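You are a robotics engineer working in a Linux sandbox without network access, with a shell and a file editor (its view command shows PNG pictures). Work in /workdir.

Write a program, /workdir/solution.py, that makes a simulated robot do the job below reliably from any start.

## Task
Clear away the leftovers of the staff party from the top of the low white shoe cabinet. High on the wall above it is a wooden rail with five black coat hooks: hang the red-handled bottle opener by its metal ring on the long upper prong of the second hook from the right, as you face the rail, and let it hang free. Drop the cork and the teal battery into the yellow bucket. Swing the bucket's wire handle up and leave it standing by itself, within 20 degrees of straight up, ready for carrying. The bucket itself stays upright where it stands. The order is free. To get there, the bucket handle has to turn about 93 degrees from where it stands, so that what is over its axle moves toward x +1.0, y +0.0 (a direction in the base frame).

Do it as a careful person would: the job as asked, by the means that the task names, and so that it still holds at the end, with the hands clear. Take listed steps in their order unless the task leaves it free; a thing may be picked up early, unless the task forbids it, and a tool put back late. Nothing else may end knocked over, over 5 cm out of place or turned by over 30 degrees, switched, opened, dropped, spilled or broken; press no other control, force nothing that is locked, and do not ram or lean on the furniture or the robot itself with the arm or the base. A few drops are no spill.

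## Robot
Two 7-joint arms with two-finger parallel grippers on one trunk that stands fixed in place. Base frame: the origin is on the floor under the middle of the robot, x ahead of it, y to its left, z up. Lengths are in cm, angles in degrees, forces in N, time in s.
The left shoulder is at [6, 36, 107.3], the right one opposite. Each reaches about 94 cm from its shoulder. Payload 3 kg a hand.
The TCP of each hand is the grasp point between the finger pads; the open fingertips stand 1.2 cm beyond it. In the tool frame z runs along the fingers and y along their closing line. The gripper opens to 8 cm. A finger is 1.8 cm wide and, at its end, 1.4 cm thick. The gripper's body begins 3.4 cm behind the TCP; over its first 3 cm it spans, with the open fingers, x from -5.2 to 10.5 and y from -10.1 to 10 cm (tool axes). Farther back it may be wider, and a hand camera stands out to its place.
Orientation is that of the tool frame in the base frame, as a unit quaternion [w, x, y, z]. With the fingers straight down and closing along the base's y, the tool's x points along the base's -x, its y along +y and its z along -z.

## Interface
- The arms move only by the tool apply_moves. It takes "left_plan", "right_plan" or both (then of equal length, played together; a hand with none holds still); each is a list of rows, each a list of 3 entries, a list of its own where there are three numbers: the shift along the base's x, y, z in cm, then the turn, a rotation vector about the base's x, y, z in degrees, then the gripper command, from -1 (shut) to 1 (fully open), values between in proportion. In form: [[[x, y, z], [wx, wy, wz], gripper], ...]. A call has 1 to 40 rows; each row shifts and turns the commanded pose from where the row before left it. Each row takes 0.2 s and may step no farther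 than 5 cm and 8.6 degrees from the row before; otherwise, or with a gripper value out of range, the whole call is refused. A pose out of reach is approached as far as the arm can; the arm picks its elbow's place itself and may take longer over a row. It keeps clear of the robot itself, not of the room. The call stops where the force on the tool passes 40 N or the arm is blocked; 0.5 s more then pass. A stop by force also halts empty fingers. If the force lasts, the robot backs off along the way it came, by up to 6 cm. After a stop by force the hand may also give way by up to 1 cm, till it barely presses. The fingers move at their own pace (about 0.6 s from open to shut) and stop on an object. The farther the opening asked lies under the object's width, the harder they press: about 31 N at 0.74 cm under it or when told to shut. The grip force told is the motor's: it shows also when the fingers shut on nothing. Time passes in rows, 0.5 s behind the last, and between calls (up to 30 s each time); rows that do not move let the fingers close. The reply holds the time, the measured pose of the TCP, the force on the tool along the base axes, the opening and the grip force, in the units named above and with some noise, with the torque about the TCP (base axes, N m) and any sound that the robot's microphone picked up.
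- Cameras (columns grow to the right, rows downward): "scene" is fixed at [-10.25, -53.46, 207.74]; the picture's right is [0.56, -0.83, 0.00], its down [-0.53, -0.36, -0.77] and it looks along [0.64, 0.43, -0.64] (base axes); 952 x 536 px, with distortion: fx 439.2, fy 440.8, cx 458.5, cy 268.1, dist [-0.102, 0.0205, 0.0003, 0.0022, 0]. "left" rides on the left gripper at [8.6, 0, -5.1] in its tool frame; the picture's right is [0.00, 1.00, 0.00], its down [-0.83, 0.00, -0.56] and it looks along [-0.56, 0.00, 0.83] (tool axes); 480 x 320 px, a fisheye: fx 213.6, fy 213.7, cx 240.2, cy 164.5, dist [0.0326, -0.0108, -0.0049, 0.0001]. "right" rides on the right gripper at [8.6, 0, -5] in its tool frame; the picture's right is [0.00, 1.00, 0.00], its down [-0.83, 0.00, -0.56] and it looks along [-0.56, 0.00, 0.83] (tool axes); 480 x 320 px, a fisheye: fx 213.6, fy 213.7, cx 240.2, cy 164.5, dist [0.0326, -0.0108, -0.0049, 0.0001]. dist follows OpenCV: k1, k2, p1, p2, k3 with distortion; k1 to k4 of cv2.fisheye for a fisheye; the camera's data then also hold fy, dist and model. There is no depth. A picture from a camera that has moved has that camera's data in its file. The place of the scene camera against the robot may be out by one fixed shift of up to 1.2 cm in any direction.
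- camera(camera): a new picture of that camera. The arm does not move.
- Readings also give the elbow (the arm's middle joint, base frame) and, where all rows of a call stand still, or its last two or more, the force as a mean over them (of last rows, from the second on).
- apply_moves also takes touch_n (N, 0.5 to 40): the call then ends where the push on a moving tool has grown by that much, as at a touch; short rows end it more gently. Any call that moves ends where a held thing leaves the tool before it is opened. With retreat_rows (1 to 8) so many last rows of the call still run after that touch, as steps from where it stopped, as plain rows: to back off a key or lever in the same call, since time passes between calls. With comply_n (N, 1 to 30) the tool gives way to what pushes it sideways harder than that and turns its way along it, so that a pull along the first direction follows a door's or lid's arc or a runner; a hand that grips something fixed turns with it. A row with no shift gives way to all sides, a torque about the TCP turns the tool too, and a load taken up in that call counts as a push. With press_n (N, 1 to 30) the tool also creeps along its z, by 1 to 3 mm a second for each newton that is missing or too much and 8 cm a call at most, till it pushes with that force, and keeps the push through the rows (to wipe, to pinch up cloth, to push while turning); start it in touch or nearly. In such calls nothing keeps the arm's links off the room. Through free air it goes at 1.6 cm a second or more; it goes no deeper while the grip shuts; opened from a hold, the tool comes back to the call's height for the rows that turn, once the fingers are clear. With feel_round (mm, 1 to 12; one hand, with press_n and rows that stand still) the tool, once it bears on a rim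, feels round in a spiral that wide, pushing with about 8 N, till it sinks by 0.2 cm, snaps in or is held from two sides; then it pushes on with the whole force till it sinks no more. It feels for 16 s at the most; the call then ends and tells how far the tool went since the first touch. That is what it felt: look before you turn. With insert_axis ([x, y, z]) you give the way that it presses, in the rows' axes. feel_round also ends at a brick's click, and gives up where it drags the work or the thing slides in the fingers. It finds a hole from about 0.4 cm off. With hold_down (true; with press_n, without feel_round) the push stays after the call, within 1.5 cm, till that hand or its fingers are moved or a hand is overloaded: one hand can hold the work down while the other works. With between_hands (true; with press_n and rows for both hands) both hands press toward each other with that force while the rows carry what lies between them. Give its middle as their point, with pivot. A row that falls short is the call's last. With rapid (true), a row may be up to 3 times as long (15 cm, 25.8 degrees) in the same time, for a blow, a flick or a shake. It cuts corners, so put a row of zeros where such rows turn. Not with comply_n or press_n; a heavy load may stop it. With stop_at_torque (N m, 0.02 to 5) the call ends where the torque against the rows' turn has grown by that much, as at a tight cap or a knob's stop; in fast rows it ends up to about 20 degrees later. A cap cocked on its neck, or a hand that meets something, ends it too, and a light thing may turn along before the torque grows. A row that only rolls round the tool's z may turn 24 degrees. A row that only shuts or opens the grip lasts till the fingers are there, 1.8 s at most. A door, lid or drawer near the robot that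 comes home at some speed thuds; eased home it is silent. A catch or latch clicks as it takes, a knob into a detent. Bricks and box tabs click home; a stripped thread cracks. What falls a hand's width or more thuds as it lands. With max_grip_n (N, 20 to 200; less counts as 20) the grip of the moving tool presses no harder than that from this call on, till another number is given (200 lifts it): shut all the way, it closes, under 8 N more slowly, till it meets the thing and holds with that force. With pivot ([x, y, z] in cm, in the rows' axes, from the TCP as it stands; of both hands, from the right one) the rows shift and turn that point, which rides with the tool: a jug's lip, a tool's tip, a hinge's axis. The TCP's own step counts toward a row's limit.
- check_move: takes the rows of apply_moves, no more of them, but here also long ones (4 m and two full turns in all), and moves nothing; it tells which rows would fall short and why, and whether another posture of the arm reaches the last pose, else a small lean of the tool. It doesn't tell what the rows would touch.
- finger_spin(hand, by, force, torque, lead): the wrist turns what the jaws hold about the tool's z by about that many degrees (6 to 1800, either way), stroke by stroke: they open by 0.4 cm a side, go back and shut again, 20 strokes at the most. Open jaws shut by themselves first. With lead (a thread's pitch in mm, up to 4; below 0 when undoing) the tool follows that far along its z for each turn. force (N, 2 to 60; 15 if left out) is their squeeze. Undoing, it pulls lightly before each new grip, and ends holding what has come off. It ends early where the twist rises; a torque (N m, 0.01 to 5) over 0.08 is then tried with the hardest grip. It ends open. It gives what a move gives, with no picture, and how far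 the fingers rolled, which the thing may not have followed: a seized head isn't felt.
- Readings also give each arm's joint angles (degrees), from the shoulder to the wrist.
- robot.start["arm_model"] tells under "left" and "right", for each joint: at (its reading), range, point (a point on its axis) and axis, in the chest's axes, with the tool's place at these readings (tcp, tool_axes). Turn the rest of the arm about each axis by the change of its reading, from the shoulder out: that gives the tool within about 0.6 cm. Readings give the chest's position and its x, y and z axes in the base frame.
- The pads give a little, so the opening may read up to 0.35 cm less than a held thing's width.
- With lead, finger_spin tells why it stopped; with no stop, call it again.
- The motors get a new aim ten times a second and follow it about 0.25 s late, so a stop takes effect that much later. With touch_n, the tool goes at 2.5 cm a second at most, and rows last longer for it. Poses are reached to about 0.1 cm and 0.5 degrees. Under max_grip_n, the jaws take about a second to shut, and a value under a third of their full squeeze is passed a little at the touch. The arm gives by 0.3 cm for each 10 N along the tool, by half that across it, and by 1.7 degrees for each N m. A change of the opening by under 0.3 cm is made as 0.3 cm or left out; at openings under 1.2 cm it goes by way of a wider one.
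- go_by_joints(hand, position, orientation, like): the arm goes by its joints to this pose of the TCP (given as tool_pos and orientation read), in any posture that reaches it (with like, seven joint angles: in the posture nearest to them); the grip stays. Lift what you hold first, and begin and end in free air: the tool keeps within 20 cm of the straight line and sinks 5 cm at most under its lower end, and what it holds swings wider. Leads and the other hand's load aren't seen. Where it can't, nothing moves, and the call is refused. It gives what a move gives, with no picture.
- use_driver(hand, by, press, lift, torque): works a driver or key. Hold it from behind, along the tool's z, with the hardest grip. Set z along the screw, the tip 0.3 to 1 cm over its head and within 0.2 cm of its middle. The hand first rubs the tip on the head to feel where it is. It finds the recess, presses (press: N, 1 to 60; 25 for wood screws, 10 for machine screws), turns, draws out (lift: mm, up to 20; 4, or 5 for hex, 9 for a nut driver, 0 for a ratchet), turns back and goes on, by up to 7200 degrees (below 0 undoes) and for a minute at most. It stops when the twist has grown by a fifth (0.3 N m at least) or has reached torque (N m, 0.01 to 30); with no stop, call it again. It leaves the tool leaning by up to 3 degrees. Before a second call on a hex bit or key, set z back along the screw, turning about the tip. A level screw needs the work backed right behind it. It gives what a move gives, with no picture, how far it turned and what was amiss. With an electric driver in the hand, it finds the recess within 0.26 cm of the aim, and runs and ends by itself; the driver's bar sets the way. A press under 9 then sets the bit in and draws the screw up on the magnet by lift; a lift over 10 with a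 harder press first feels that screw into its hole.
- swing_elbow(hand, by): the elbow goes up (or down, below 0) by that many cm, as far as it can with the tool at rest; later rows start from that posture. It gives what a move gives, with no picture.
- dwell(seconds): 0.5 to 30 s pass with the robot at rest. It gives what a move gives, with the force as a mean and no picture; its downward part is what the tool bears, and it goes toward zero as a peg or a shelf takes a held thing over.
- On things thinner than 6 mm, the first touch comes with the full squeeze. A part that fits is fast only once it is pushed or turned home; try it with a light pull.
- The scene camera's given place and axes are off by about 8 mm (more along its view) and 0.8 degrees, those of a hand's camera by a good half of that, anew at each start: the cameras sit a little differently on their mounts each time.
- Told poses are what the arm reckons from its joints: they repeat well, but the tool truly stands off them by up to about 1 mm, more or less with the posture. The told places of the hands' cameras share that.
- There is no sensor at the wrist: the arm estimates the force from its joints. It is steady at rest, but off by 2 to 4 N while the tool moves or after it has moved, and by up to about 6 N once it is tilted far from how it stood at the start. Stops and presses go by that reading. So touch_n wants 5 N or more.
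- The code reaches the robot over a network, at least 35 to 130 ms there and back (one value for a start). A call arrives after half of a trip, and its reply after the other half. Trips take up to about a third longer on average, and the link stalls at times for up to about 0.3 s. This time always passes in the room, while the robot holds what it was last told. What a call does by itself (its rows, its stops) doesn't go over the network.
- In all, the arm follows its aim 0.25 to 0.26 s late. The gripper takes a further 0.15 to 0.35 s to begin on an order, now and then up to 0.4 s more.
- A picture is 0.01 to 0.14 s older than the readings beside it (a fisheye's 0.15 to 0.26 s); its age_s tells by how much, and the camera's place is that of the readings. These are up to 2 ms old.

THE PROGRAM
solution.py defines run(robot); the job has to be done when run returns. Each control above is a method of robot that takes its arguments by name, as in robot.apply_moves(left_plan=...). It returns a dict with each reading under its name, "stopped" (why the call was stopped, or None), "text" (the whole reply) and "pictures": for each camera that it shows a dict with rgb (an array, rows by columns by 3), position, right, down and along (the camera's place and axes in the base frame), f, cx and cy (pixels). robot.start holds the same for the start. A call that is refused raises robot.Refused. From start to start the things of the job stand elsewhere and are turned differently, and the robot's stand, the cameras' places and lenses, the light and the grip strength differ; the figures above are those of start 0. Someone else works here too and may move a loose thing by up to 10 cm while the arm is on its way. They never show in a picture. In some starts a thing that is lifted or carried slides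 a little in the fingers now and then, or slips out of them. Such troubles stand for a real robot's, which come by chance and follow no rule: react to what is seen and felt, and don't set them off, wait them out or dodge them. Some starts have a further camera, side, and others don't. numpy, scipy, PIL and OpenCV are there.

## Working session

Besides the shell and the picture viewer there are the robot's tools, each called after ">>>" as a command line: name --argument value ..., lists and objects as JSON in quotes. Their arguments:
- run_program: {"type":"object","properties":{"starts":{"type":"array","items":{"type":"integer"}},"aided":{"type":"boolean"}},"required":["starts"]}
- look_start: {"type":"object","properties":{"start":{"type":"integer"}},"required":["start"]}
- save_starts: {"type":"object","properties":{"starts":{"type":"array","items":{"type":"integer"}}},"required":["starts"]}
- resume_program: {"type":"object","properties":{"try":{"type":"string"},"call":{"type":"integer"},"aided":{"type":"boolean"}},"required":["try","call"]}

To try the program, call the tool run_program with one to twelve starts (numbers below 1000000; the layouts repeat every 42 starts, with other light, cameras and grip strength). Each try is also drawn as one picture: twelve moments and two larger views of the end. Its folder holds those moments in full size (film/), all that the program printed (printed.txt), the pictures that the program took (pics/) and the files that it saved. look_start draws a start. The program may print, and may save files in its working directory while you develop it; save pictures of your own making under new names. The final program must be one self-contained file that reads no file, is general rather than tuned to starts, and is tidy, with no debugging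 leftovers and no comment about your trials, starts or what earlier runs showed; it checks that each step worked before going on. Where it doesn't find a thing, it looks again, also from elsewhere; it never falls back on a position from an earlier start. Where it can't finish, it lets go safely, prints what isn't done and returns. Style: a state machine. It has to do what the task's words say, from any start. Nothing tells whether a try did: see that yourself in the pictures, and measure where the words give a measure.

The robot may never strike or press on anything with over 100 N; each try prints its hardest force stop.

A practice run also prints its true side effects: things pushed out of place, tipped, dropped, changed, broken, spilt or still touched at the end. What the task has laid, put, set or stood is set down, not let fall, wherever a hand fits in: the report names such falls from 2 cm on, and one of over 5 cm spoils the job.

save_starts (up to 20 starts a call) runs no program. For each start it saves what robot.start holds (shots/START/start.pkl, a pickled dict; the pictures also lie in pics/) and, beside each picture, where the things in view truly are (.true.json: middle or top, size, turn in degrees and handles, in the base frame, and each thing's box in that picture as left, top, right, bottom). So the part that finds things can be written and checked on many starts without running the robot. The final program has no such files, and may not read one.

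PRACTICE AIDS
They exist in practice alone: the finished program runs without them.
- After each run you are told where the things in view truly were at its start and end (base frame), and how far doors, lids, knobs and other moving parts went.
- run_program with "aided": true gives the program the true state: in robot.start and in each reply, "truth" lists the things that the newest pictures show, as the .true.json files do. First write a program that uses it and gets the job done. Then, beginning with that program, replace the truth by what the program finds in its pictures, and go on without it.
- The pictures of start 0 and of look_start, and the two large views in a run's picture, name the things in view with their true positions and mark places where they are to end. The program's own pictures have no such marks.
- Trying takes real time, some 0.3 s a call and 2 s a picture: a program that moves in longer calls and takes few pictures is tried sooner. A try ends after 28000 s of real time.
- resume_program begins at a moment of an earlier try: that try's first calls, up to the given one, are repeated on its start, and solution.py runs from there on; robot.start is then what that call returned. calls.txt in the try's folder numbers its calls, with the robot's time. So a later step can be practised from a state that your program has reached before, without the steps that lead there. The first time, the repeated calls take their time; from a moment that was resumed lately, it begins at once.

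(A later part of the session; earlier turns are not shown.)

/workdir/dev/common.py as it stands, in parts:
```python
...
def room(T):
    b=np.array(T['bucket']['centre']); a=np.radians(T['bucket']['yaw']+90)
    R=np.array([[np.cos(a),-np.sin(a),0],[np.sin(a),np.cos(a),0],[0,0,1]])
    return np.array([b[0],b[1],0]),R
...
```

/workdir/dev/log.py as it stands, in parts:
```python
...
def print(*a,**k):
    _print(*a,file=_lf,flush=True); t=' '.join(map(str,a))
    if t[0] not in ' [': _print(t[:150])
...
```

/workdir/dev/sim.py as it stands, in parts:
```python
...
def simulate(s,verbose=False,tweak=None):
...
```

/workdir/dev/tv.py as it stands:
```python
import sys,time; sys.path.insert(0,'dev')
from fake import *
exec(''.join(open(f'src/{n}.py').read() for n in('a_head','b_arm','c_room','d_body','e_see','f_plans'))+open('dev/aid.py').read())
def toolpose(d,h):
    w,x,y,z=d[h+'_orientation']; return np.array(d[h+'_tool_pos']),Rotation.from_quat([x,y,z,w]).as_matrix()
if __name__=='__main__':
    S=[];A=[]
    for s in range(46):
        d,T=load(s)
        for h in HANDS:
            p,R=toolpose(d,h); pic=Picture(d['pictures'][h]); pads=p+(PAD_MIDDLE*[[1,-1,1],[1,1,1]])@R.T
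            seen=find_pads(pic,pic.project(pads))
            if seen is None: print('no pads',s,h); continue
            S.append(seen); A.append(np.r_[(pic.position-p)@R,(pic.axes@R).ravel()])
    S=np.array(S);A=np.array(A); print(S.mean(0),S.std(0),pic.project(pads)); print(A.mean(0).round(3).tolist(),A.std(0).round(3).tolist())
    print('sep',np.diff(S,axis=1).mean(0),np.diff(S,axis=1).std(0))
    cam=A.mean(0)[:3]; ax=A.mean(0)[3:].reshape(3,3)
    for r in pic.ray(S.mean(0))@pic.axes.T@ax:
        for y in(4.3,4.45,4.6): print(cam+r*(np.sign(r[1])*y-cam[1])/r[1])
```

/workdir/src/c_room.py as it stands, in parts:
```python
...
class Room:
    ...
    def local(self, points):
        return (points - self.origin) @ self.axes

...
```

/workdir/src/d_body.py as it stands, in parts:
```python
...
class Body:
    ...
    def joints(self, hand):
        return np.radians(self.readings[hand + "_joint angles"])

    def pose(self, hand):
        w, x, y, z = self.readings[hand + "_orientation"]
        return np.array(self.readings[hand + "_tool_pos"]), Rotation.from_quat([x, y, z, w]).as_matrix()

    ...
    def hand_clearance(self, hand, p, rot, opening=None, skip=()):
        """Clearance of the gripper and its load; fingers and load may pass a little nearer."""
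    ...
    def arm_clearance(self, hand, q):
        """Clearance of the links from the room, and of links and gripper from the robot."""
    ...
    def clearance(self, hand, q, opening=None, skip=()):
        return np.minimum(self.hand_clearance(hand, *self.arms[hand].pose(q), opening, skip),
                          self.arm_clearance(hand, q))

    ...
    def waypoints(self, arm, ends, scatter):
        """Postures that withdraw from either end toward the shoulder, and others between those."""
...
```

```bash
cd /workdir; cat src/e_see.py
```

```text
# ---------------------------------------------------------------- seeing

PAD_MIDDLE = np.array([0.15, 4.45, 0.25])    # of the dark pad of an open finger, in tool axes
AROUND = heading(np.arange(0, 360, 15.0))[:, :2]
# Hue, its spread and least strength, from the logarithms of red and blue against green.
COLOURS = {"opener": (2, 18, 0.3), "cork": (48, 17, 0.13), "bucket": (80, 15, 0.23), "battery": (180, 25, 0.18)}


class Picture:
    """A picture of a hand's fisheye camera, with the camera's mounting error taken out."""

    def __init__(self, data, mount=np.zeros(6), white=np.ones(3)):
        told = np.array([data["right"], data["down"], data["along"]])
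        self.position = np.array(data["position"]) + mount[:3] @ told
        self.axes = Rotation.from_rotvec(mount[3:]).as_matrix() @ told
        self.focus, self.centre = np.array([data["f"], data["fy"]]), np.array([data["cx"], data["cy"]])
        self.bend = np.r_[np.asarray(data["dist"])[::-1], 1.0]
        self.rgb = cv2.GaussianBlur(data["rgb"].astype(np.float32), (0, 0), 0.7) / np.float32(white)
        self.grey = self.rgb.mean(2)
        rows, columns = np.indices(self.grey.shape)
        self.pixels = np.stack([columns, rows], -1).astype(float)
        self.lens = np.linalg.norm(self.pixels - self.centre, axis=2) < 228
        self.lens[[0, -1]] = False
        self.inside = self.lens & (rows < 285)      # what the gripper does not cover
        red, green, blue = np.log(np.moveaxis(self.rgb, 2, 0) + 4)
        self.hue = np.degrees(np.arctan2(green - blue, red - green))
        self.strength = np.hypot(green - blue, red - green)

    def hide(self, points, margin):
        """Leaves out the part of the picture that is covered by the body round these points."""
        self.inside &= ~grown(hull_of(self.project(points), self.grey.shape), margin)

    def project(self, points):
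        x = (np.asarray(points) - self.position) @ self.axes.T
        r = np.maximum(np.hypot(x[..., 0], x[..., 1]), 1e-9)
        angle = np.arctan2(r, x[..., 2])
        bent = angle * np.polyval(self.bend, np.minimum(angle, 1.3) ** 2)
        return self.centre + self.focus * x[..., :2] * (bent / r)[..., None]

    def ray(self, pixels):
        x = (np.asarray(pixels) - self.centre) / self.focus
        bent = angle = np.maximum(np.linalg.norm(x, axis=-1, keepdims=True), 1e-9)
        for _ in range(6):
            angle = bent / np.polyval(self.bend, angle ** 2)
        return np.concatenate([x * np.sin(angle) / bent, np.cos(angle)], -1) @ self.axes

    def at_height(self, pixels, z):
        ray = self.ray(pixels)
        return self.position + ray * (z - self.position[2]) / np.minimum(ray[..., 2:], -1e-3)

    def sample(self, image, points):
        """The image's values where the points show (0 outside the picture)."""
        where = self.project(points).astype(np.float32)
        flat = where.reshape(-1, where.shape[-2], 2)
        values = cv2.remap(image.astype(np.float32), flat[..., 0], flat[..., 1], cv2.INTER_LINEAR)
        return values.reshape(where.shape[:-1])

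    def mask(self, name, hidden=False):
        hue, spread, least = COLOURS[name]
        coloured = (np.abs((self.hue - hue + 180) % 360 - 180) < spread) & (self.strength > least)
        return coloured & (self.lens if hidden else self.inside)


def disc(radius):
    return cv2.getStructuringElement(cv2.MORPH_ELLIPSE, (2 * radius + 1, 2 * radius + 1))


def grown(mask, radius):
    return cv2.dilate(mask.astype(np.uint8), disc(radius)) > 0


def hull_of(pixels, shape):
    return cv2.fillConvexPoly(np.zeros(shape, np.uint8), cv2.convexHull(np.int32(pixels)), 1) > 0


def blobs(mask, least, join=0):
    """The mask's connected parts, largest first; parts less than join pixels apart are one."""
    count, labels = cv2.connectedComponents((grown(mask, join) if join else mask).astype(np.uint8))
    sizes = np.bincount(labels[mask], minlength=count)
    return [mask & (labels == i) for i in np.argsort(-sizes)[:12] if i and sizes[i] >= least]


def white_of(data):
    """The camera's colour cast, from the brighter, paler pixels."""
    rgb = data["rgb"].reshape(-1, 3).astype(float)
    rgb = rgb[(rgb.sum(1) > np.median(rgb.sum(1))) & (rgb.min(1) > 0.45 * rgb.max(1)) & (rgb.max(1) < 250)]
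    return np.median(rgb / rgb.mean(1, keepdims=True), 0)


def find_pads(picture, expected):
    """The middles of the two dark finger pads, in pixels, or None."""
    found, smooth = [], cv2.blur(picture.grey, (11, 11))
    for guess in expected:
        near = np.linalg.norm(picture.pixels - guess, axis=2)
        dark, pale = smooth[near < 28].min(), np.percentile(picture.grey[near < 55], 50)
        mask = (picture.grey < dark + min(0.45 * (pale - dark), 0.9 * dark + 8)) & (near < 60)
        pads = blobs(cv2.morphologyEx(mask.astype(np.uint8), cv2.MORPH_OPEN, disc(4)) > 0, 650)
        if not pads or pads[0].sum() > 2000:
            return None
        found.append(picture.pixels[pads[0]].mean(0))
    return np.array(found)


def find_mount(data, p, rot):
    """How the camera sits on its hand (shift and turn), from the open fingers' pads, or None."""
    pads = p + (PAD_MIDDLE * [[1, -1, 1], [1, 1, 1]]) @ rot.T
    picture = Picture(data)
    seen = find_pads(picture, picture.project(pads))
    if seen is None:
        return None
    told, place = picture.axes, picture.position
    spread = np.r_[[0.3] * 3, [0.005] * 3]

    def misfit(scaled):
        mount = scaled * spread
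        picture.position = place + mount[:3] @ told
        picture.axes = Rotation.from_rotvec(mount[3:]).as_matrix() @ told
        return np.r_[(picture.project(pads) - seen).ravel() / 0.3, scaled]

    fit = least_squares(misfit, np.zeros(6))
    return fit.x * spread if fit.cost < 15 else None


def outline(picture, blob, field=None):
    """How far the blob extends in each direction, and where that is not the picture's edge."""
    pixels = picture.pixels[blob]
    reach = pixels @ AROUND.T
    ends = pixels[reach.argmax(0)].astype(int)
    cut = grown(~(picture.inside if field is None else field), 2)
    return picture, reach.max(0) + 0.4, ~cut[ends[:, 1], ends[:, 0]]


def fit_outline(outlines, shape, guess):
    """Fits shape(values), the points of a convex body, to outlines; gives values and misfit."""

    def misfit(values):
        points = shape(values[:-1])
        return np.concatenate([((picture.project(points) @ AROUND.T).max(0) + values[-1] - reach)[free]
                               for picture, reach, free in outlines] + [1.5 * values[-1:]])

    fit = least_squares(misfit, np.r_[guess, 0.0], loss="soft_l1", x_scale="jac", max_nfev=40)
    return fit.x[:-1], np.mean(np.abs(fit.fun))


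def find_bucket(pictures):
    """The middle of the bucket's foot, or None."""
    cone = np.vstack([circle(FOOT_RADIUS, 0, 48), circle(RIM_RADIUS, RIM_HEIGHT - 1.0, 48),
                      circle(RIM_RADIUS - 0.2, RIM_HEIGHT, 48)]) + TOP * UP
    seen = [(picture, blob) for picture in pictures for blob in blobs(picture.mask("bucket"), 900, 3)[:1]]
    if not seen:
        return None
    picture, blob = max(seen, key=lambda entry: entry[1].sum())
    guess = picture.at_height(picture.pixels[blob].mean(0), TOP + 0.7 * RIM_HEIGHT)[:2]
    place, misfit = fit_outline([outline(*entry) for entry in seen], lambda v: cone + np.r_[v, 0], guess)
    return np.r_[place, TOP] if misfit < 4 else None


def find_cabinet(pictures, bucket, known=None):
    """Fits the cabinet's top, on which the bucket stands, to the edges in the pictures."""
    cell, half = 0.25, 85
    ticks = np.arange(-half, half, cell)
    plane = bucket + np.stack([*np.meshgrid(ticks, ticks), np.zeros((len(ticks),) * 2)], -1)
    views = [(np.log(picture.sample(picture.grey, plane) + 8),
              picture.sample(picture.inside & ~grown(picture.mask("bucket"), 6), plane) > 0.99)
             for picture in pictures]
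    depth, width = CABINET
    along, across = np.linspace(-width / 2 + 1, width / 2 - 1, 37), np.linspace(1 - depth, -1, 20)
    edge = np.array([(-depth, v, 1, 0) for v in along] + [(0, v, -1, 0) for v in along]
                    + [(u, side * width / 2, 0, -side) for u in across for side in (-1, 1)])

    def scorer(blur):
        """Scores places (x, y, yaw) by how much brighter it is inside the edges than outside."""
        slopes = np.zeros((2, *plane.shape[:2]), np.float32)
        for view, valid in views:
            view, valid = cv2.GaussianBlur(view, (0, 0), blur / cell), ~grown(~valid, int(2 * blur / cell))
            slope = np.array(np.gradient(view, cell)[::-1]) * blur
            slopes += valid * slope / (np.linalg.norm(slope, axis=0) + 0.05)

        def score(places):
            axes = turn(UP, places[:, 2])[:, :2, :2].transpose(0, 2, 1)
            where = np.float32((edge[:, :2] @ axes + places[:, None, :2] - bucket[:2] + half) / cell)
            seen = [cv2.remap(s, where[..., 0], where[..., 1], cv2.INTER_LINEAR) for s in slopes]
            return np.sum(np.stack(seen, -1) * (edge[:, 2:] @ axes), -1).mean(1)

        return score

    if known is None:
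        u, v, yaw = grid(np.arange(10, 21, 1.5), np.arange(-28, 29, 1.5), np.arange(-90, 91, 2)).T
        places = np.column_stack([(bucket + u[:, None] * heading(yaw) + v[:, None] * heading(yaw + 90))[:, :2], yaw])
        best = places[scorer(1.0)(places).argmax()]
    else:
        best = np.r_[known.origin[:2], known.yaw]
    for blur in (0.7, 0.35):
        score = scorer(blur)
        fit = minimize(lambda place: -score(place[None])[0], best, method="Nelder-Mead",
                       options={"initial_simplex": best + np.vstack([np.zeros(3), 0.6 * np.eye(3)]), "xatol": 0.02})
        best = fit.x
    return Room(*best) if -fit.fun > 0.2 else None


def body_points(name):
    """Points on the coloured part of a thing, in its own axes."""
    if name == "opener":
        rings = HANDLE
    else:
        radius, length = CYLINDERS[name]
        rings = ((-length / 2, radius), (length / 2, radius))
    return np.vstack([np.roll(circle(radius, x, 20), 1, axis=1) for x, radius in rings])


def resting(name, standing, values):
    """The thing as it stands or lies on the cabinet at x, y (and yaw, if it lies)."""
    if name == "opener":
        return Thing(name, [*values[:2], TOP + OPENER_HEIGHT], turn(UP, values[2]) @ turn([0, 1, 0], OPENER_SLOPE))
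    radius, length = CYLINDERS[name]
    if standing:
        return Thing(name, [*values[:2], TOP + length / 2], frame(np.array([1.0, 0, 0]), UP))
    return Thing(name, [*values[:2], TOP + radius], turn(UP, values[2]))


def thing_blob(picture, room, name):
    """The blob of the thing's colour on the cabinet whose size fits best, or None."""
    radius, length = CYLINDERS.get(name, (1.0, 8.7))
    mask = picture.mask(name)
    if name == "cork":
        for bucket in blobs(picture.mask("bucket"), 2500, 3):
            mask &= ~grown(hull_of(picture.pixels[bucket], mask.shape), 3)
        mask = cv2.morphologyEx(mask.astype(np.uint8), cv2.MORPH_OPEN, disc(1)) > 0
    best, least = None, np.log(3.5)
    for blob in blobs(mask, 12, 1):
        place = picture.at_height(picture.pixels[blob].mean(0), TOP + 1.5)
        area = 2.2 * radius * length * (picture.focus[0] / np.linalg.norm(place - picture.position)) ** 2
        if room.on_top(place, 1.5) and abs(np.log(blob.sum() / area)) < least:
            best, least = blob, abs(np.log(blob.sum() / area))
    return best


def find_thing(pictures, room, name, expected=None):
    """The cork, battery or opener on the cabinet, or None; expected settles close calls."""
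    seen = [(picture, thing_blob(picture, room, name)) for picture in pictures]
    seen = [(picture, blob, picture.at_height(picture.pixels[blob].mean(0), TOP + 1.5))
            for picture, blob in seen if blob is not None]
    if not seen:
        return None
    middle = seen[-1][2]
    outlines = [outline(picture, blob) for picture, blob, place in seen if np.linalg.norm(place - middle) < 3]
    points = body_points(name)
    if name == "opener":
        starts = [(False, np.r_[(middle + 2.8 * heading(yaw))[:2], yaw]) for yaw in range(0, 360, 60)]
    else:
        starts = [(True, middle[:2])] + [(False, np.r_[middle[:2], yaw]) for yaw in (0, 60, 120)]
    fits = []
    for standing, guess in starts:
        def shape(values):
            thing = resting(name, standing, values)
            return thing.centre + points @ thing.axes.T

        values, misfit = fit_outline(outlines, shape, guess)
        thing = resting(name, standing, values)
        if expected and name != "opener" and thing.along @ expected.along < 0:
            thing = resting(name, standing, np.r_[values[:2], bearing(-thing.along)])
        likely = expected is not None and thing.along @ expected.along > 0.8
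        fits.append((misfit * (0.8 if likely else 1.0), misfit, thing))
    _, misfit, thing = min(fits, key=lambda fit: fit[0])
    return thing if misfit < 0.35 * seen[-1][0].focus[0] / np.linalg.norm(middle - seen[-1][0].position) + 0.6 else None


def shows_in_bucket(picture, room, name):
    """Whether a spot on the bucket's bottom is bluer (battery) or browner (cork) than the rest."""
    x, y = np.meshgrid(*[np.arange(-12, 12, 0.2)] * 2)
    bottom = np.hypot(x, y) < FOOT_RADIUS - 1
    plane = room.bucket + np.stack([x, y, np.full_like(x, 1.5)], -1)
    red, green, blue = (cv2.GaussianBlur(np.log(picture.sample(channel, plane) + 4), (0, 0), 3)[bottom]
                        for channel in np.moveaxis(picture.rgb, 2, 0))
    redder, yellower = (tint - np.median(tint) for tint in (red - green, green - blue))
    if name == "battery":
        return bool(np.any((redder < -0.25) & (yellower < -0.15)))
    return bool(np.any((redder > 0) & (yellower < 0.1) & (redder - 0.2 * yellower > 0.085)))


def shows_on_hook(picture, room, tip):
    """Whether the red handle hangs down from where the bend of this prong would hold it."""
    for blob in blobs(picture.mask("opener"), 250, 2):
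        rays = picture.ray(picture.pixels[blob])
        depth = (tip + room.ahead - picture.position) @ room.ahead / np.maximum(rays @ room.ahead, 0.05)
        points = picture.position + depth[:, None] * rays - tip
        top = points[points[:, 2] > points[:, 2].max() - 0.7].mean(0)
        if abs(top @ room.left) < 2.5 and -9.2 < top[2] < -4 and np.ptp(points[:, 2]) > 6:
            return True
    return False


def opener_wire():
    """The opener as a bent wire: points along it, its direction and its radius at each."""
    x = np.linspace(-3.2, 1.6, 14)
    wire = [(along, 0, 0, 1, 0, 0, np.interp(along, *np.transpose(HANDLE))) for along in x]
    for side in (-1, 1):
        corners = np.pad(RING_SIDE, ((0, 0), (0, 1))) * [1, side, 1]
        for a, b in zip(corners, corners[1:]):
            count = int(np.linalg.norm(b - a) / 0.3)
            wire += [(*(a + (b - a) * (i + 0.5) / count), *unit(b - a), RING_BAR) for i in range(count)]
    wire = np.array(wire)
    return wire[:, :3], wire[:, 3:6], wire[:, 6:]


def find_held_opener(picture, p, rot, expected):
    """The opener between the fingers, in tool axes, or None; it may have slid or swung there."""
    seen = blobs(picture.mask("opener", hidden=True), 1500, 2)
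    if not seen:
        return None
    # The handle's far end gives one line of sight; the edges of handle and ring give the rest.
    pixels = picture.pixels[seen[0]]
    end = pixels[pixels[:, 1] < pixels[:, 1].min() + 6].mean(0) - [0, 3]
    eye, sight = (picture.position - p) @ rot, picture.ray(end) @ rot
    points, ways, radii = opener_wire()
    shade = picture.rgb / (cv2.blur(picture.grey, (41, 41)) + 25)[..., None]
    slopes = [cv2.Sobel(shade, cv2.CV_32F, *order) / 8 for order in ((1, 0), (0, 1))]

    def poses(values):
        """Depth of the handle's end, its slips along and across, pitch, yaw and roll."""
        depth, along, across, pitch, yaw, roll = values.T
        axes = turn([0, 1, 0], pitch) @ expected.axes @ turn(UP, yaw) @ turn([1, 0, 0], roll)
        centre = eye + depth[:, None] * sight + (along - HANDLE[-1][0])[:, None] * axes[:, :, 0]
        return centre + across[:, None] * [0, 1, 0], axes

    def score(values):
        centre, axes = poses(values)
        middle = centre[:, None] + points @ axes.transpose(0, 2, 1)
        out = radii * unit(np.cross(ways @ axes.transpose(0, 2, 1), middle - eye))
        edges = [np.float32(picture.project(p + (middle + side * out) @ rot.T)) for side in (-1, 1)]
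        normal, total = unit(edges[1] - edges[0]), 0
        for edge in edges:
            across = sum(cv2.remap(slope, edge[..., 0], edge[..., 1], cv2.INTER_LINEAR) * normal[..., i, None]
                         for i, slope in enumerate(slopes))
            total += np.sqrt(np.linalg.norm(across, axis=-1)).mean(1)
        gripped = centre - axes[:, :, 0] * np.sum(centre * axes[:, :, 0], 1, keepdims=True)
        return total - 0.1 * np.maximum(0, np.linalg.norm(gripped, axis=1) - 1.3) ** 2 - 0.3 * gripped[:, 1] ** 2

    random = np.random.default_rng(0)
    values = random.uniform([6, -0.4, -0.1, -55, -3, -35], [14, 0.4, 0.1, 25, 3, 35], (6000, 6))
    spread, chance = np.array([0.3, 0.12, 0.05, 4, 1, 8]), np.percentile(score(values[:500]), 70)
    for _ in range(12):
        best = values[np.argsort(-score(values))[:30]]
        values = np.vstack([best, np.repeat(best, 25, 0) + spread * random.normal(size=(750, 6))])
        spread *= 0.78
    centre, axes = poses(best[:1])
    return Thing("opener", centre[0], axes[0]) if score(best[:1])[0] > 1.5 * chance else None


def prong_tips(picture, room):
    """Where the black prongs that stand out against the wall end, on the plane of their tips."""
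    cell = 0.08
    v, z = np.meshgrid(np.arange(-55, 55, cell), np.arange(picture.position[2], picture.position[2] + 45, cell))
    plane = room.place(np.stack([np.full_like(v, WALL_GAP - PRONG_STANDOFF), v, z], -1))
    grey, valid = picture.sample(picture.grey, plane), picture.sample(picture.inside, plane) > 0.99
    wall = cv2.morphologyEx(grey, cv2.MORPH_CLOSE, np.ones((1, int(2.4 / cell)), np.uint8))
    bars = (grey < 0.62 * wall) & (wall > 0.55 * np.median(grey[valid]))
    count, labels, stats, _ = cv2.connectedComponentsWithStats(bars.astype(np.uint8))
    tips = []
    for i, (_, bottom, _, height, _) in enumerate(stats):
        if i and height * cell > 1.2:
            row = bottom + height - 1 - int(PRONG_RADIUS / cell)
            column = int(np.flatnonzero(labels[row] == i).mean() + 0.5)
            beyond = np.s_[row + 10:row + 18, max(column - 8, 0):column + 9]
            if valid[beyond].size and valid[beyond].all() and grey[beyond].min() > 0.65 * wall[row, column]:
                tips.append(plane[row, column])
    return np.reshape(tips, (-1, 3))


def row_of_five(tips, room):
    """The five tips that stand evenly in a level row, from right to left, or None."""
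    for tip in tips:
        row = tips[np.abs(tips[:, 2] - tip[2]) < 1.5]
        row = row[np.argsort(room.local(row)[:, 1])]
        if len(row) == 5 and np.ptp(np.linalg.norm(np.diff(row, axis=0), axis=1)) < 2:
            return row
    return None


def crossing(sights):
    """The point nearest to the lines of sight (pairs of points) and its worst distance from one."""
    eyes, targets = np.array(sights).transpose(1, 0, 2)
    ways = unit(targets - eyes)
    across = np.eye(3) - ways[:, :, None] * ways[:, None]
    point = np.linalg.solve(across.sum(0), np.einsum("nij,nj->i", across, eyes))
    return point, np.linalg.norm(np.einsum("nij,nj->ni", across, point - eyes), axis=1).max()


def find_bail(picture, room, ways, angles):
    """The way (bearing) and angle of the handle whose white grip shows against the bucket."""
    way, angle = grid(ways, angles).T
    out = np.sin(np.radians(angle))[:, None] * heading(way) + np.cos(np.radians(angle))[:, None] * UP
    middle, axle = room.bail_point(0, 0) + BAIL_RADIUS * out, heading(way + 90)
    side = unit(np.cross(axle, middle - picture.position))

    def yellow(along, across):
        points = middle[:, None] + np.array(along)[:, None] * axle[:, None] + across * side[:, None]
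        return picture.sample(cv2.blur(np.float32(picture.mask("bucket")), (3, 3)), points).mean(1)

    along = np.linspace(-4, 4, 9)
    score = (np.minimum(yellow(along, -1.6), yellow(along, 1.6))
             - np.mean([yellow(np.linspace(-4.8, 4.8, 13), across) for across in (-0.7, 0, 0.7)], 0))
    best = score > score.max() - 0.03
    return (way[best].mean(), angle[best].mean()) if score.max() > 0.5 else None


class Eyes:
    """Takes pictures with the hands' cameras, from places that it picks itself."""

    def __init__(self, body):
        self.body = body
        first = body.readings["pictures"]
        self.white = {hand: white_of(first[hand]) for hand in HANDS}
        self.mount = dict.fromkeys(HANDS)
        self.first = [self.develop(hand, first[hand]) for hand in HANDS]
        p, rot = body.pose(HANDS[0])
        told = Picture(first[HANDS[0]])
        self.place, self.axes = (told.position - p) @ rot, told.axes @ rot      # in tool axes

    def develop(self, hand, data):
        (p, rot), width = self.body.pose(hand), self.body.width(hand)
        if self.mount[hand] is None and width > 7.9:
            self.mount[hand] = find_mount(data, p, rot)
        picture = Picture(data, np.zeros(6) if self.mount[hand] is None else self.mount[hand], self.white[hand])
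        for finger in np.split(hand_balls(width)[:FINGER_BALLS, :3], 2):
            picture.hide(p + finger @ rot.T, 12)
        return picture

    def snap(self, hand):
        """A picture from where the hand is, once it has come to rest."""
        self.body.call(self.body.robot.dwell, seconds=0.5)
        self.body.call(self.body.robot.camera, camera=hand)
        return self.develop(hand, self.body.readings["pictures"][hand])

    def look(self, target, azimuth, elevation, distance, roll=(0, 180), hand=None):
        """A picture of the target; each of the view's figures is a wish and its leeway.

        The azimuth counts from the room's u axis. With roll 0 the picture's top is up.
        """
        body, room = self.body, self.body.room
        wish, leeway = np.array([azimuth, elevation, distance, roll], float).T
        weight = 2.0 * (leeway < 180)

        def make(values):
            azimuth, elevation, distance, roll = values.T
            slope = np.radians(elevation)[:, None]
            along = np.cos(slope) * heading(room.yaw + azimuth) + np.sin(slope) * UP
            rot = frame(along, heading(room.yaw + azimuth - 90)) @ turn(UP, roll) @ self.axes
            camera = target - distance[:, None] * along
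            sight = np.linspace(camera, target - 6 * along, 10)
            blocked = np.maximum(0, 3 - room.distance(sight, ("cabinet", "rail", "hollow", "bail")).min(0))
            return camera - rot @ self.place, rot, ((values - wish) / leeway) ** 2 @ weight + 3 * blocked

        family, rules = (make, wish - leeway, wish + leeway), {"need": 2.0, "want": 5.0, "count": 2000}
        plan = body.search(hand, *family, **rules) if hand else body.search_both(*family, **rules)
        if plan is None:
            raise Trouble("no place to look from")
        body.travel(plan.hand, plan.q)
        return self.snap(plan.hand)
```

```bash
cd /workdir; ls runs/014_start36 runs/014_start36/film; ls runs/014_start36/pics | wc -l; cat dev/sim.py dev/log.py dev/mk.sh
```

```text
runs/014_start36:
calls.txt
film
film.png
log.txt
pics
printed.txt
solution.py

runs/014_start36/film:
00_0s.png
01_36s.png
02_58s.png
03_97s.png
04_121s.png
05_172s.png
06_221s.png
07_326s.png
08_407s.png
09_564s.png
10_662s.png
11_751s.png
170
# kinematic run of the whole state machine with true perception
import sys,time,copy; sys.path.insert(0,'dev')
from fake import *
src=''.join(open(f).read() for f in sorted(glob.glob('src/*.py')))+open('dev/aid.py').read()
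def simulate(s,verbose=False,tweak=None):
    ns={}; exec(src,ns); g=type('G',(),ns); UP=ns['UP']; rb=Fake(s,ns); d,T=load(s); true=ns['truth_room'](T); log=[]
    W=dict(true.things); W['opener']=ns['resting']('opener',False,[*T['bottle opener']['centre'][:2],T['bottle opener']['yaw']])
    if tweak: tweak(ns,true,W)
    for n in('cork','battery'):
        if n not in W: W[n]=ns['resting'](n,True,true.place([-20,-33,0]))
    tips=true.place([[-8,-13.9+13.9*(i-1),170] for i in range(5)])
    class Pic: pass
    def develop(self,hand,data):
        p=Pic(); P,R=self.body.pose(hand); p.position=P+R@[8.6,0,-5]; return p
    ns['Eyes'].develop=develop
    ns['find_bucket']=lambda pics:true.bucket.copy()
    ns['find_cabinet']=lambda pics,b,known=None:ns['Room'](*true.origin[:2],true.yaw)
    ns['find_thing']=lambda pics,room,name,e=None:copy.deepcopy(W.get(name))
    ns['shows_in_bucket']=lambda p,r,n:n not in W
    ns['shows_on_hook']=lambda p,r,t:'opener' not in W
    ns['find_held_opener']=lambda pic,p,R,e:e
    ns['prong_tips']=lambda p,r:tips
    ns['find_bail']=lambda p,r,ways,angles:(ns['bearing'](-true.ahead),93 if len(angles)==1 else 0)
    B=ns['Body']; grip0=B.grip; glide0=B.glide; s0=B.search; job=ns['Job'](rb); state=[None]; last={}
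    def search(self,hand,make,*a,**k):
        pl=s0(self,hand,make,*a,**k); n=make.__qualname__.split('.')[0]; last[n]=pl or last.get(n)
        if k.get('count')!=1 and (n!='Eyes' or pl is None or pl.cost>8):
            log.append('%s:%s'%(n[:5]+hand[0].upper(),'%.1f'%pl.cost if pl else '-'))
            if verbose: print('   ',n,hand,pl and ('%.1f'%pl.cost,pl.values.round(1).tolist(),np.degrees(pl.q).round().tolist()))
        return pl
    def grip(self,hand,o):
        grip0(self,hand,o)
        if o==0 and state[0]=='grasp': W.pop(job.goal); self.opening[hand]=2.2; grip0(self,hand,2.2)
        if state[0]=='lay_down': W[job.goal]=ns['resting'](job.goal,False,[*job.room.things[job.goal].centre[:2],ns['bearing'](job.room.things[job.goal].along)])
        return self.width(hand)
    def glide(self,hand,poses,step=2.5,**o):
        p0,R0=self.pose(hand)
        if o.get('touch_n')==5.5: glide0(self,hand,[((2*p0+poses[0][0])/3,R0)],step); return 'touch'
        if o.get('touch_n')==6: poses=[(poses[0][0]+(0.3 if state[0]=='drag' else 0.6)*UP,R0)]
        r=glide0(self,hand,poses,step,**o); by=self.pose(hand)[0]-p0
        if state[0]=='drag' and o.get('touch_n')==15:
            t=W['opener']; ring=t.ring(); tail=t.centre-4*t.along
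            for k in range(20): ring=ring+by/20; tail=ring+9.3*ns['unit'](tail-ring)
            a=ns['unit'](ring-tail); W['opener']=ns['resting']('opener',False,[*(ring-5.3*a)[:2],ns['bearing'](a)])
        if state[0]=='rake' and o.get('touch_n')==8:
            n=min((n for n in W),key=lambda n:np.linalg.norm(W[n].centre-p0)); W[n].centre=W[n].centre+5*ns['unit'](by); log.append(str(true.local(W[n].centre)[:2].round(1)))
        return r
    B.search,B.grip,B.glide=search,grip,glide
    for k in 'locate find_hook reach grasp put_off drag rake lay_down drop swing hang recover let_go'.split():
        def wrap(f,k=k):
            def w(self):
                state[0]=k
                if k in('put_off','drag','lay_down','recover','let_go'): log.append(k.upper())
                if verbose: print(k,self.goal)
                try: return f(self)
                except ns['Trouble'] as t: log.append('!%s!'%t); raise
                finally: state[0]=None
            w.__name__=k; return w
        setattr(ns['Job'],k,wrap(getattr(ns['Job'],k)))
    ns['print']=lambda *a:None
    t=time.time(); job.run()
    print(s,'OPEN %s'%job.open if job.open else 'ok','%.0fs'%(time.time()-t),' '.join(log)[:700],flush=True)
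if __name__=='__main__':
    for s in sys.argv[1:]:
        if s!='v': simulate(int(s),'v' in sys.argv)

# ---- development logging (not part of the final program)
import time as _time, functools as _ft
_T={}
_print=print; _lf=open('log.txt','w'); _brief=[]
def print(*a,**k):
    _print(*a,file=_lf,flush=True); t=' '.join(map(str,a))
    if t[0] not in ' [': _print(t[:150])
def _tr(name):
    return _T.get({'opener':'bottle opener'}.get(name,name))
_call=Body.call
def _call2(self,control,**a):
    try: s=_call(self,control,**a)
    except Trouble: print('      refused',np.degrees(self.joints(self.hand or 'right')).round(),np.round(a.get('like',0))); raise
    t=self.readings.get('truth')
    if t is not None and self.readings.get('pictures') and 'camera' in a:
        t=t['things'] if isinstance(t,dict) else t
        _T.update({x['name']:x for x in t})
    _n[0]+=1
    if s: print('      stop:',s[:110],self.force(self.hand or 'right'))
    return s
_n=[0]; Body.call=_call2
def _wrap(name):
    f=getattr(Job,name)
    @_ft.wraps(f)
    def g(self):
        print('[%d|%.0fs|cpu %.0f] %s %s %s'%(_n[0],self.body.readings['clock'],_time.process_time(),name,self.goal,self.body.hand),flush=True)
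        if name in('put_off','drag','lay_down','let_go'): _brief.append(name)
        r=f(self)
        if name in('orient','survey') and 'bucket' in _T:
            tr=truth_room({**truth(self.body),**_T}); print('      room err',tr.local(self.room.origin)[:2],'%.1f'%(self.room.yaw-tr.yaw),list(self.room.things))
        if name=='find_hook': print('      tip',self.room.local(self.tip),self.tip,self.hanger)
        return r
    setattr(Job,name,g)
for _k in('orient survey locate find_hook reach grasp put_off drag lay_down drop check_bucket swing check_handle hang check_hook recover let_go finish rake').split():
    if hasattr(Job,_k): _wrap(_k)
_ft0=find_thing
def find_thing(pictures,room,name,expected=None):
    t=_ft0(pictures,room,name,expected); tr=_tr(name)
    if t is None: print('      see',name,'None (%d)'%len(pictures))
    elif tr: print('      see',name,len(pictures),'err',(t.centre-tr['centre']),'%.0f'%((bearing(t.along)-tr['yaw']+180)%360-180) if name=='opener' else 'up %.1f'%t.along[2])
    else: print('      see',name,len(pictures),t.centre,t.along)
    return t
_fb0=find_bucket
def find_bucket(pictures,*a):
    b=_fb0(pictures,*a); tr=_tr('bucket')
    print('      bucket',len(pictures),b if b is None or not tr else ('err',(b-tr['centre'])[:2])); return b
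_fl0=find_bail
def find_bail(*a):
    b=_fl0(*a); print('      bail',b and np.array(b),_T.get('bucket handle',{}).get('now')); return b
_fh0=find_held_opener
def find_held_opener(pic,p,rot,ex):
    t=_fh0(pic,p,rot,ex); tr=_tr('opener')
    print('      held',t and t.ring(),'was',ex.ring(),t and tr and (t.moved(p,rot).centre-tr['centre'])); return t
_s0=Body.search
def _s1(self,hand,make,*a,**k):
    pl=_s0(self,hand,make,*a,**k); n=make.__qualname__.split('.')[0]
    if k.get('count')!=1 and(n!='Eyes' or pl is None or pl.cost>6): print('      plan',n,hand,pl and('%.1f'%pl.cost,pl.values.round(1).tolist(),np.degrees(pl.q).round().astype(int).tolist()))
    return pl
Body.search=_s1
_run=run
def run(robot):
    t=robot.start.get('truth')
    if t: _T.update({x['name']:x for x in(t['things'] if isinstance(t,dict) else t)})
    _run(robot); print('END cpu %.0f'%_time.process_time(),*_brief)
#!/bin/bash
# mk.sh            -> final program ; mk.sh exp.py -> library + experiment ; mk.sh log -> program + logging
cd /workdir
if [ -z "$1" ]; then cat src/*.py > solution.py
elif [ "$1" = log ]; then cat src/*.py dev/aid.py dev/log.py > solution.py
else cat src/*.py dev/aid.py $1 > solution.py; fi
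python3 -m py_compile solution.py
```

View /workdir/runs/014_start36/film.png

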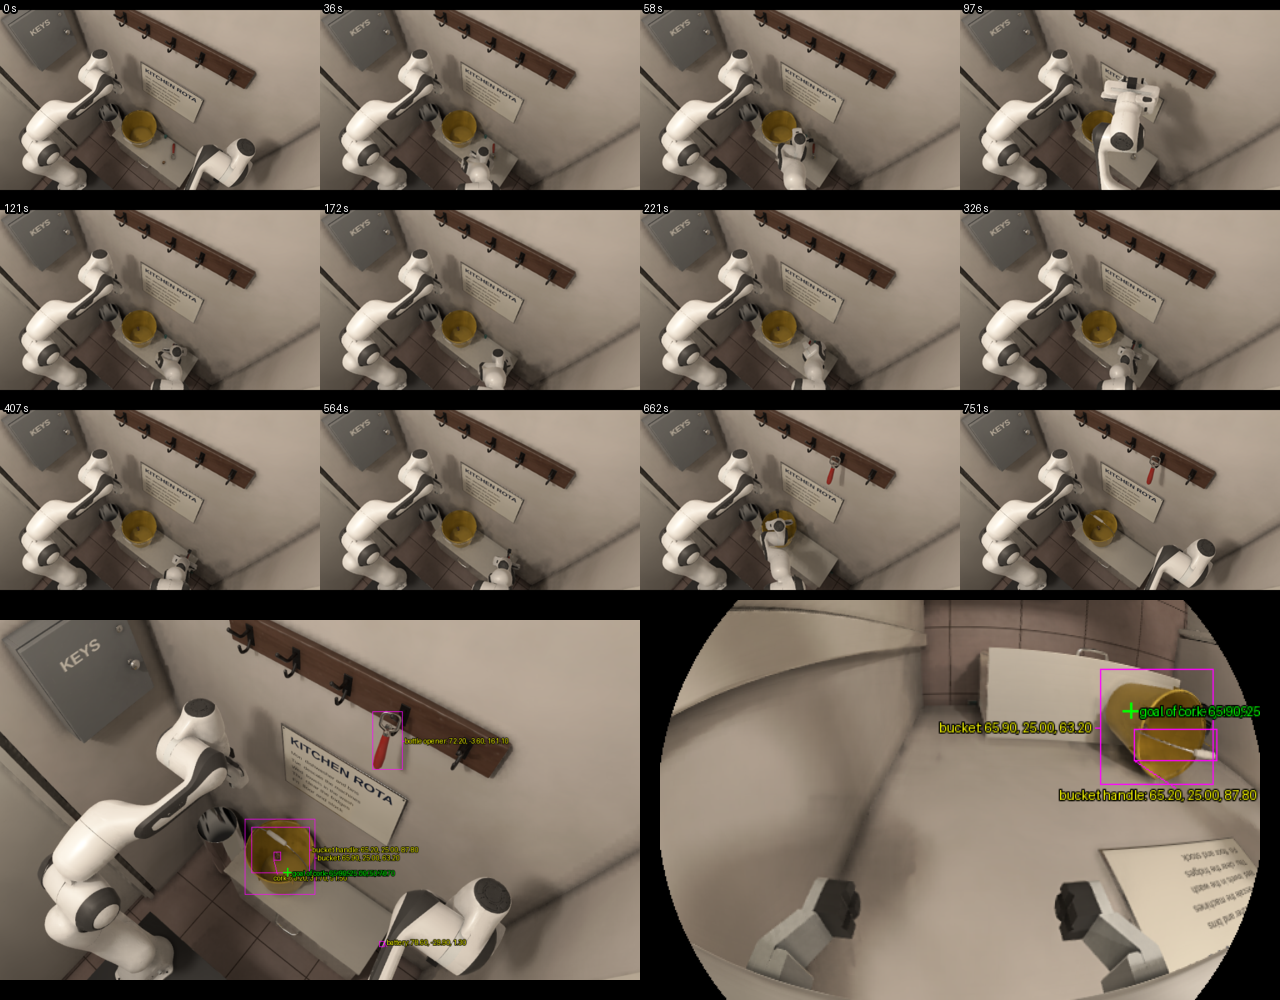

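```bash
cd /workdir; export OMP_NUM_THREADS=1 OPENBLAS_NUM_THREADS=1; cat dev/fake.py dev/sw.py dev/common.py dev/aid.py; timeout 500 python3 dev/sim.py 36 v | head -60
```

```text
import sys; sys.path.insert(0,'/workdir/dev')
from common import *
class Fake:
    class Refused(Exception): pass
    def __init__(s,n,ns):
        d,T=load(n); s.start=d; d['truth']=list(T.values()); s.ns=ns; s.arms={h:ns['Arm'](d,h) for h in('left','right')}
        s.q={h:a.home.copy() for h,a in s.arms.items()}; s.w={'left':8.,'right':8.}; s.t=0; s.stop=None
    def reply(s):
        r={'stopped':s.stop,'clock':round(s.t,1),'truth':s.start['truth'],'pictures':s.start['pictures'],'text':''}; s.stop=None
        for h,a in s.arms.items():
            p,R=a.pose(s.q[h]); r[h+'_tool_pos']=p[0].tolist(); r[h+'_orientation']=np.roll(Rot.from_matrix(R[0]).as_quat(),1).tolist()
            r[h+'_joint angles']=np.degrees(s.q[h]).tolist(); r[h+'_width']=s.w[h]; r[h+'_ft_force']=[0,0,0]
        return r
    def go_by_joints(s,hand,position,orientation,like):
        s.t+=0.8+np.abs(np.radians(like)-s.q[hand]).max(); s.q[hand]=np.radians(like); return s.reply()
    def apply_moves(s,left_plan=None,right_plan=None,**k):
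        for h,plan in(('left',left_plan),('right',right_plan)):
            if plan is None: continue
            a=s.arms[h]; p,R=a.pose(s.q[h]); p=p[0];R=R[0]
            for d,w,g in plan:
                assert np.linalg.norm(d)<=5 and np.linalg.norm(w)<=8.6 and abs(g)<=1
                p=p+d; R=Rot.from_rotvec(w,degrees=True).as_matrix()@R; q,ok=a.solve(p[None],R[None],s.q[h]); s.q[h]=q[0]; s.w[h]=(g+1)*4; s.t+=0.2
        s.t+=0.5; return s.reply()
    def camera(s,camera): return s.reply()
    def dwell(s,seconds): return s.reply()
if __name__=='__main__':
    ns={}; exec(open('/workdir/solution.py').read(),ns); ns['run'](Fake(int(sys.argv[1]),ns))
import sys; sys.path.insert(0,'dev')
from tv import *
def setup(s):
    d,T=load(s); rb=Fake(s,globals()); b=Body(rb); b.room=truth_room(T); return b,T
if __name__=='__main__':
  for s in map(int,sys.argv[1:]):
    b,T=setup(s); room=b.room; room.things={}
    angles=np.r_[100:-1:-4.0,-1.0]
    for hand in HANDS:
        make,lo,hi=swings(room,100.)
        v=np.random.default_rng(0).uniform(lo,hi,(3000,4)); p,rot,c=make(v); arm=b.arms[hand]
        short=arm.shortfall(p,rot)<0; gap=b.hand_clearance(hand,p,rot,0,('bail',)); ok=np.flatnonzero(short&(gap>0.2))[:400]
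        print(s,hand,'reach',short.sum(),'hand ok',(gap>0.2).sum(),'both',len(ok))
        if not len(ok): continue
        i,q=arm.postures(p[ok],rot[ok],arm.home); print('  ik',len(set(i)),len(i))
        if not len(i): continue
        g=b.arm_clearance(hand,q); o=np.argsort(-g)[:5]
        for k in o: print('  ',v[ok[i[k]]].round(),np.degrees(q[k]).round(),g[k].round(1))
import pickle,json,glob,numpy as np,os,cv2
from scipy.spatial.transform import Rotation as Rot
def load(s):
    d=pickle.load(open(f'/workdir/shots/{s}/start.pkl','rb'))
    T={}
    for f in glob.glob(f'/workdir/shots/{s}/pics/*.true.json'):
        for t in json.load(open(f))['things']: T[t['name']]=t
    return d,T
def room(T):
    b=np.array(T['bucket']['centre']); a=np.radians(T['bucket']['yaw']+90)
    R=np.array([[np.cos(a),-np.sin(a),0],[np.sin(a),np.cos(a),0],[0,0,1]])
    return np.array([b[0],b[1],0]),R
def project(p,P):
    P=np.asarray(P,float); A=np.array([p['right'],p['down'],p['along']]); X=(P-np.array(p['position']))@A.T
    fy=p.get('fy',p['f']); m=p.get('model')
    if m=='fisheye':
        r=np.hypot(X[...,0],X[...,1]); th=np.arctan2(r,X[...,2]); k=p['dist']
        td=th*(1+k[0]*th**2+k[1]*th**4+k[2]*th**6+k[3]*th**8); s=td/np.maximum(r,1e-9)
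        return np.stack([p['cx']+p['f']*X[...,0]*s,p['cy']+fy*X[...,1]*s],-1)
    x=X[...,0]/X[...,2]; y=X[...,1]/X[...,2]
    if m=='radial':
        k1,k2,p1,p2,k3=p['dist']; r2=x*x+y*y; c=1+k1*r2+k2*r2**2+k3*r2**3
        x,y=x*c+2*p1*x*y+p2*(r2+2*x*x),y*c+p1*(r2+2*y*y)+2*p2*x*y
    return np.stack([p['cx']+p['f']*x,p['cy']+fy*y],-1)
def ray(p,uv):
    uv=np.asarray(uv,float); fy=p.get('fy',p['f']); m=p.get('model')
    x=(uv[...,0]-p['cx'])/p['f']; y=(uv[...,1]-p['cy'])/fy
    if m=='fisheye':
        td=np.hypot(x,y); th=td.copy(); k=p['dist']
        for _ in range(12): th=td/(1+k[0]*th**2+k[1]*th**4+k[2]*th**6+k[3]*th**8)
        s=np.sin(th)/np.maximum(td,1e-9); d=np.stack([x*s,y*s,np.cos(th)],-1)
    else:
        if m=='radial':
            k1,k2,p1,p2,k3=p['dist']; x0,y0=x,y
            for _ in range(20):
                r2=x*x+y*y; c=1+k1*r2+k2*r2**2+k3*r2**3
                x,y=(x0-2*p1*x*y-p2*(r2+2*x*x))/c,(y0-p1*(r2+2*y*y)-2*p2*x*y)/c
        d=np.stack([x,y,np.ones_like(x)],-1); d/=np.linalg.norm(d,axis=-1,keepdims=True)
    return d@np.array([p['right'],p['down'],p['along']])
def loadpic(path):
    p=json.load(open(path.replace('.png','.json'))); p['rgb']=cv2.imread(path)[...,::-1].copy(); return p
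def ortho(p,o,ex,ey,xr,yr,res):
    xs=np.arange(xr[0],xr[1],res); ys=np.arange(yr[0],yr[1],res)
    P=np.array(o)+xs[None,:,None]*np.array(ex)+ys[:,None,None]*np.array(ey)
    uv=project(p,P).astype(np.float32)
    return cv2.remap(p['rgb'],uv[...,0],uv[...,1],cv2.INTER_CUBIC)

np.set_printoptions(precision=2,suppress=True,linewidth=200)
def truth(b,reply=None):
    r=reply or b.robot.start
    t=r['truth']; t=t['things'] if isinstance(t,dict) and 'things' in t else t
    return {x['name']:x for x in t}
def truth_room(T):
    c=np.array(T['bucket']['centre'])*[1,1,0]; yaw=T['bucket']['yaw']+90; o=c+turn(UP,yaw)@[14.6,-15.15,0]
    r=Room(o[0],o[1],yaw); r.bucket=c+[0,0,50]
    for n in('cork','battery'):
        if n in T: r.things[n]=Thing(n,T[n]['centre'],frame(np.array([1.,0,0]),UP))
    t=T['bottle opener']; r.things['opener']=Thing('opener',t['centre'],turn(UP,t['yaw']))
    return r
def say(b,h,tag=''):
    p,R=b.pose(h); print(tag,'t',b.readings['clock'],'p',p,'loc',b.room.local(p),'z',R[:,2],'F',b.force(h),'w',b.width(h),'q',np.degrees(b.joints(h)).round(),b.readings['stopped'])
def snap(b,c,names=()):
    r=b.robot.camera(camera=c); T=truth(b,r)
    for n in names:
        if n in T: print('   TRUTH',n,{k:v for k,v in T[n].items() if k in('centre','yaw','tilt','now','size','foot_top_z')})
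    return T
DOWN=np.diag([-1.,1,-1])
def goto(b,h,p,R,skip=()):
    i,q,c=b.rate(h,np.array([p],float),np.array([R]),np.zeros(1),skip=skip); b.travel(h,q[0],skip)
locate battery
reach battery
    cylinder_grasps right None
    cylinder_grasps left None
put_off battery
locate cork
reach cork
    cylinder_grasps right ('1.0', [-88.0, 0.0, 0.6, 1.1, 0.2], [30.0, 75.0, 1.0, 87.0, -4.0, 18.0, -59.0])
grasp cork
drop cork
    dropping_places right ('1.7', [46.5, -11.3, 19.8, 180.0, 2.2, 2.0], [47.0, 75.0, -1.0, 52.0, 21.0, 34.0, -193.0])
find_hook opener
locate opener
reach opener
    opener_grasps right None
    opener_grasps right ('5.9', [-0.3, -0.1, -18.1, -0.9, 0.8], [24.0, 94.0, 1.0, 55.0, 6.0, 14.0, -14.0])
    opener_grasps left None
grasp opener
lay_down opener
    laying_places right ('2.9', [-25.0, -26.6, 73.8], [56.0, 81.0, -18.0, 85.0, -29.0, 46.0, -32.0])
locate opener
reach opener
    opener_grasps right ('3.3', [-1.0, -0.0, 47.1, -5.6, 0.6], [57.0, 81.0, -19.0, 85.0, -27.0, 46.0, -33.0])
grasp opener
rake opener
    cylinder_grasps right None
    raking_poses right ('7.7', [-91.1, 27.0, 16.0, 45.0, -0.9, 5.4], [33.0, 90.0, 3.0, 52.0, 112.0, 20.0, 107.0])
    cylinder_grasps right None
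    raking_poses right ('5.9', [-93.1, 16.0, 18.9, 43.6, -0.2, 5.4], [31.0, 88.0, 7.0, 54.0, 127.0, 10.0, 98.0])
    cylinder_grasps right None
    raking_poses right ('5.3', [-99.9, 14.4, 17.6, 17.5, -0.1, 5.5], [40.0, 88.0, -12.0, 73.0, 1.0, -16.0, -132.0])
recover opener
rake opener
    cylinder_grasps right None
    raking_poses right ('5.3', [-99.9, 13.3, 18.4, 16.4, -1.0, 5.6], [42.0, 88.0, -13.0, 74.0, 2.0, -14.0, -130.0])
recover opener
rake opener
    cylinder_grasps right None
    raking_poses right ('5.3', [-103.0, 17.5, 17.6, 14.7, -0.7, 5.5], [43.0, 88.0, -15.0, 73.0, 1.0, -14.0, -130.0])
recover opener
rake opener
    cylinder_grasps right None
    raking_poses right ('5.3', [-99.9, 13.3, 18.0, 14.3, -1.0, 5.5], [44.0, 88.0, -16.0, 73.0, 2.0, -13.0, -130.0])
recover opener
lay_down opener
    laying_places right ('3.1', [-25.0, -27.0, 180.0], [2.0, 75.0, 2.0, 90.0, 64.0, 50.0, 19.0])
locate opener
reach opener
    opener_grasps right ('3.4', [-1.0, 0.0, 46.8, -5.6, 0.7], [1.0, 75.0, 3.0, 91.0, 63.0, 49.0, 19.0])
grasp opener
rake opener
    cylinder_grasps right None
    raking_poses right ('5.1', [-100.7, 14.4, 16.7, 14.9, -0.1, 5.5], [44.0, 89.0, -16.0, 73.0, 3.0, -15.0, -130.0])
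    cylinder_grasps right ('4.2', [-180.0, -1.4, -33.8, 1.1, 0.5], [26.0, 97.0, -12.0, 48.0, -41.0, 8.0, 69.0])
hang opener
    threading_poses right ('1.4', [1.4, 48.9, -0.8], [49.0, 4.0, -20.0, 74.0, -86.0, 27.0, -99.0])
locate battery
reach battery
    cylinder_grasps right ('4.3', [179.1, -2.2, -34.3, 1.3, 0.5], [26.0, 97.0, -13.0, 47.0, -43.0, 10.0, 72.0])
    cylinder_grasps left None
```

```bash
cd /workdir; export OMP_NUM_THREADS=1 OPENBLAS_NUM_THREADS=1; cat > dev/rt2.py <<'EOF'
import sys; sys.path.insert(0,'dev')
import sim, pickle, numpy as np
def tweak(ns,true,W):
    r0=ns['Body'].route
    def route(self,hand,goal,skip=()):
        try: return r0(self,hand,goal,skip)
        except ns['Trouble']:
            ends=np.array([self.joints(hand),goal]); arm=self.arms[hand]
            print('ends',np.degrees(ends).round(),self.clearance(hand,ends),self.hand_clearance(hand,*arm.pose(ends)),self.arm_clearance(hand,ends))
            print(self.room.local(arm.pose(ends)[0]))
            st=self.waypoints(arm,ends,0.3); c=self.clearance(hand,st)
            print('clear near0',np.sort(c[:30]).round(1),'near1',np.sort(c[30:60]).round(1),'others',(c[60:]>4).sum(),(c[60:]>2).sum())
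            for e,sl in((0,slice(0,30)),(1,slice(30,60))):
                print(e,np.sort([self.clearance(hand,np.linspace(ends[e],q,40)).min() for q in st[sl]]).round(1))
                k=np.argmax(c[sl]); print(np.degrees(st[sl][k]).round(),self.clearance(hand,np.linspace(ends[e],st[sl][k],30)).round(1))
            sys.exit()
    ns['Body'].route=route
sim.simulate(36,False,tweak)
EOF
timeout 500 python3 dev/rt2.py
```

```text
ends [[  25.   71.    7.   77.  134.   16.   88.]
 [  41.   77.  -11.   86.   -0.  -17. -132.]] [1.23 0.93] [1.23 0.93] [9.6  3.36]
[[-11.98 -11.42  62.27]
 [-12.03  -8.9   61.56]]
clear near0 [ 2.1  2.2  2.3  2.8  3.2  3.3  3.6  4.5  4.7  5.5  5.7  6.2  6.2  6.4  6.5  6.6  8.3  8.5  9.9 10.3 10.4 10.6 10.8 10.8 10.8 10.9 10.9 11.5 11.7 12.1] near1 [-5.  -3.8 -3.2  1.   1.   1.2  1.9  2.   2.1  2.1  2.8  2.9  3.4  3.5  3.5  3.8  4.   4.6  4.6  4.9  4.9  8.5  8.6  9.3  9.6  9.8 10.2 10.8 11.5 12.7] others 389 437
0 [0.2 0.9 1.  1.2 1.2 1.2 1.2 1.2 1.2 1.2 1.2 1.2 1.2 1.2 1.2 1.2 1.2 1.2 1.2 1.2 1.2 1.2 1.2 1.2 1.2 1.2 1.2 1.2 1.2 1.2]
[ 25.  49.   4. 112. 152.  28.  71.] [ 1.2  1.6  2.   2.4  2.7  3.1  3.5  3.9  4.3  4.6  4.9  5.2  5.5  5.8  6.1  6.5  6.8  7.2  7.6  8.   8.4  8.8  9.2  9.6 10.1 10.5 10.9 11.3 11.7 12.1]
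1 [-6.7 -5.8 -3.2 -1.  -0.8 -0.4  0.3  0.7  0.7  0.8  0.9  0.9  0.9  0.9  0.9  0.9  0.9  0.9  0.9  0.9  0.9  0.9  0.9  0.9  0.9  0.9  0.9  0.9  0.9  0.9]
[  38.   47.  -13.  136.   -6.  -31. -136.] [ 0.9  1.1  1.4  1.6  1.9  2.2  2.5  2.8  3.1  3.5  3.8  4.2  4.6  5.1  5.5  6.   6.5  7.   7.5  8.   8.6  9.1  9.7 10.3 10.9 11.6 12.2 12.9 13.  12.7]
```

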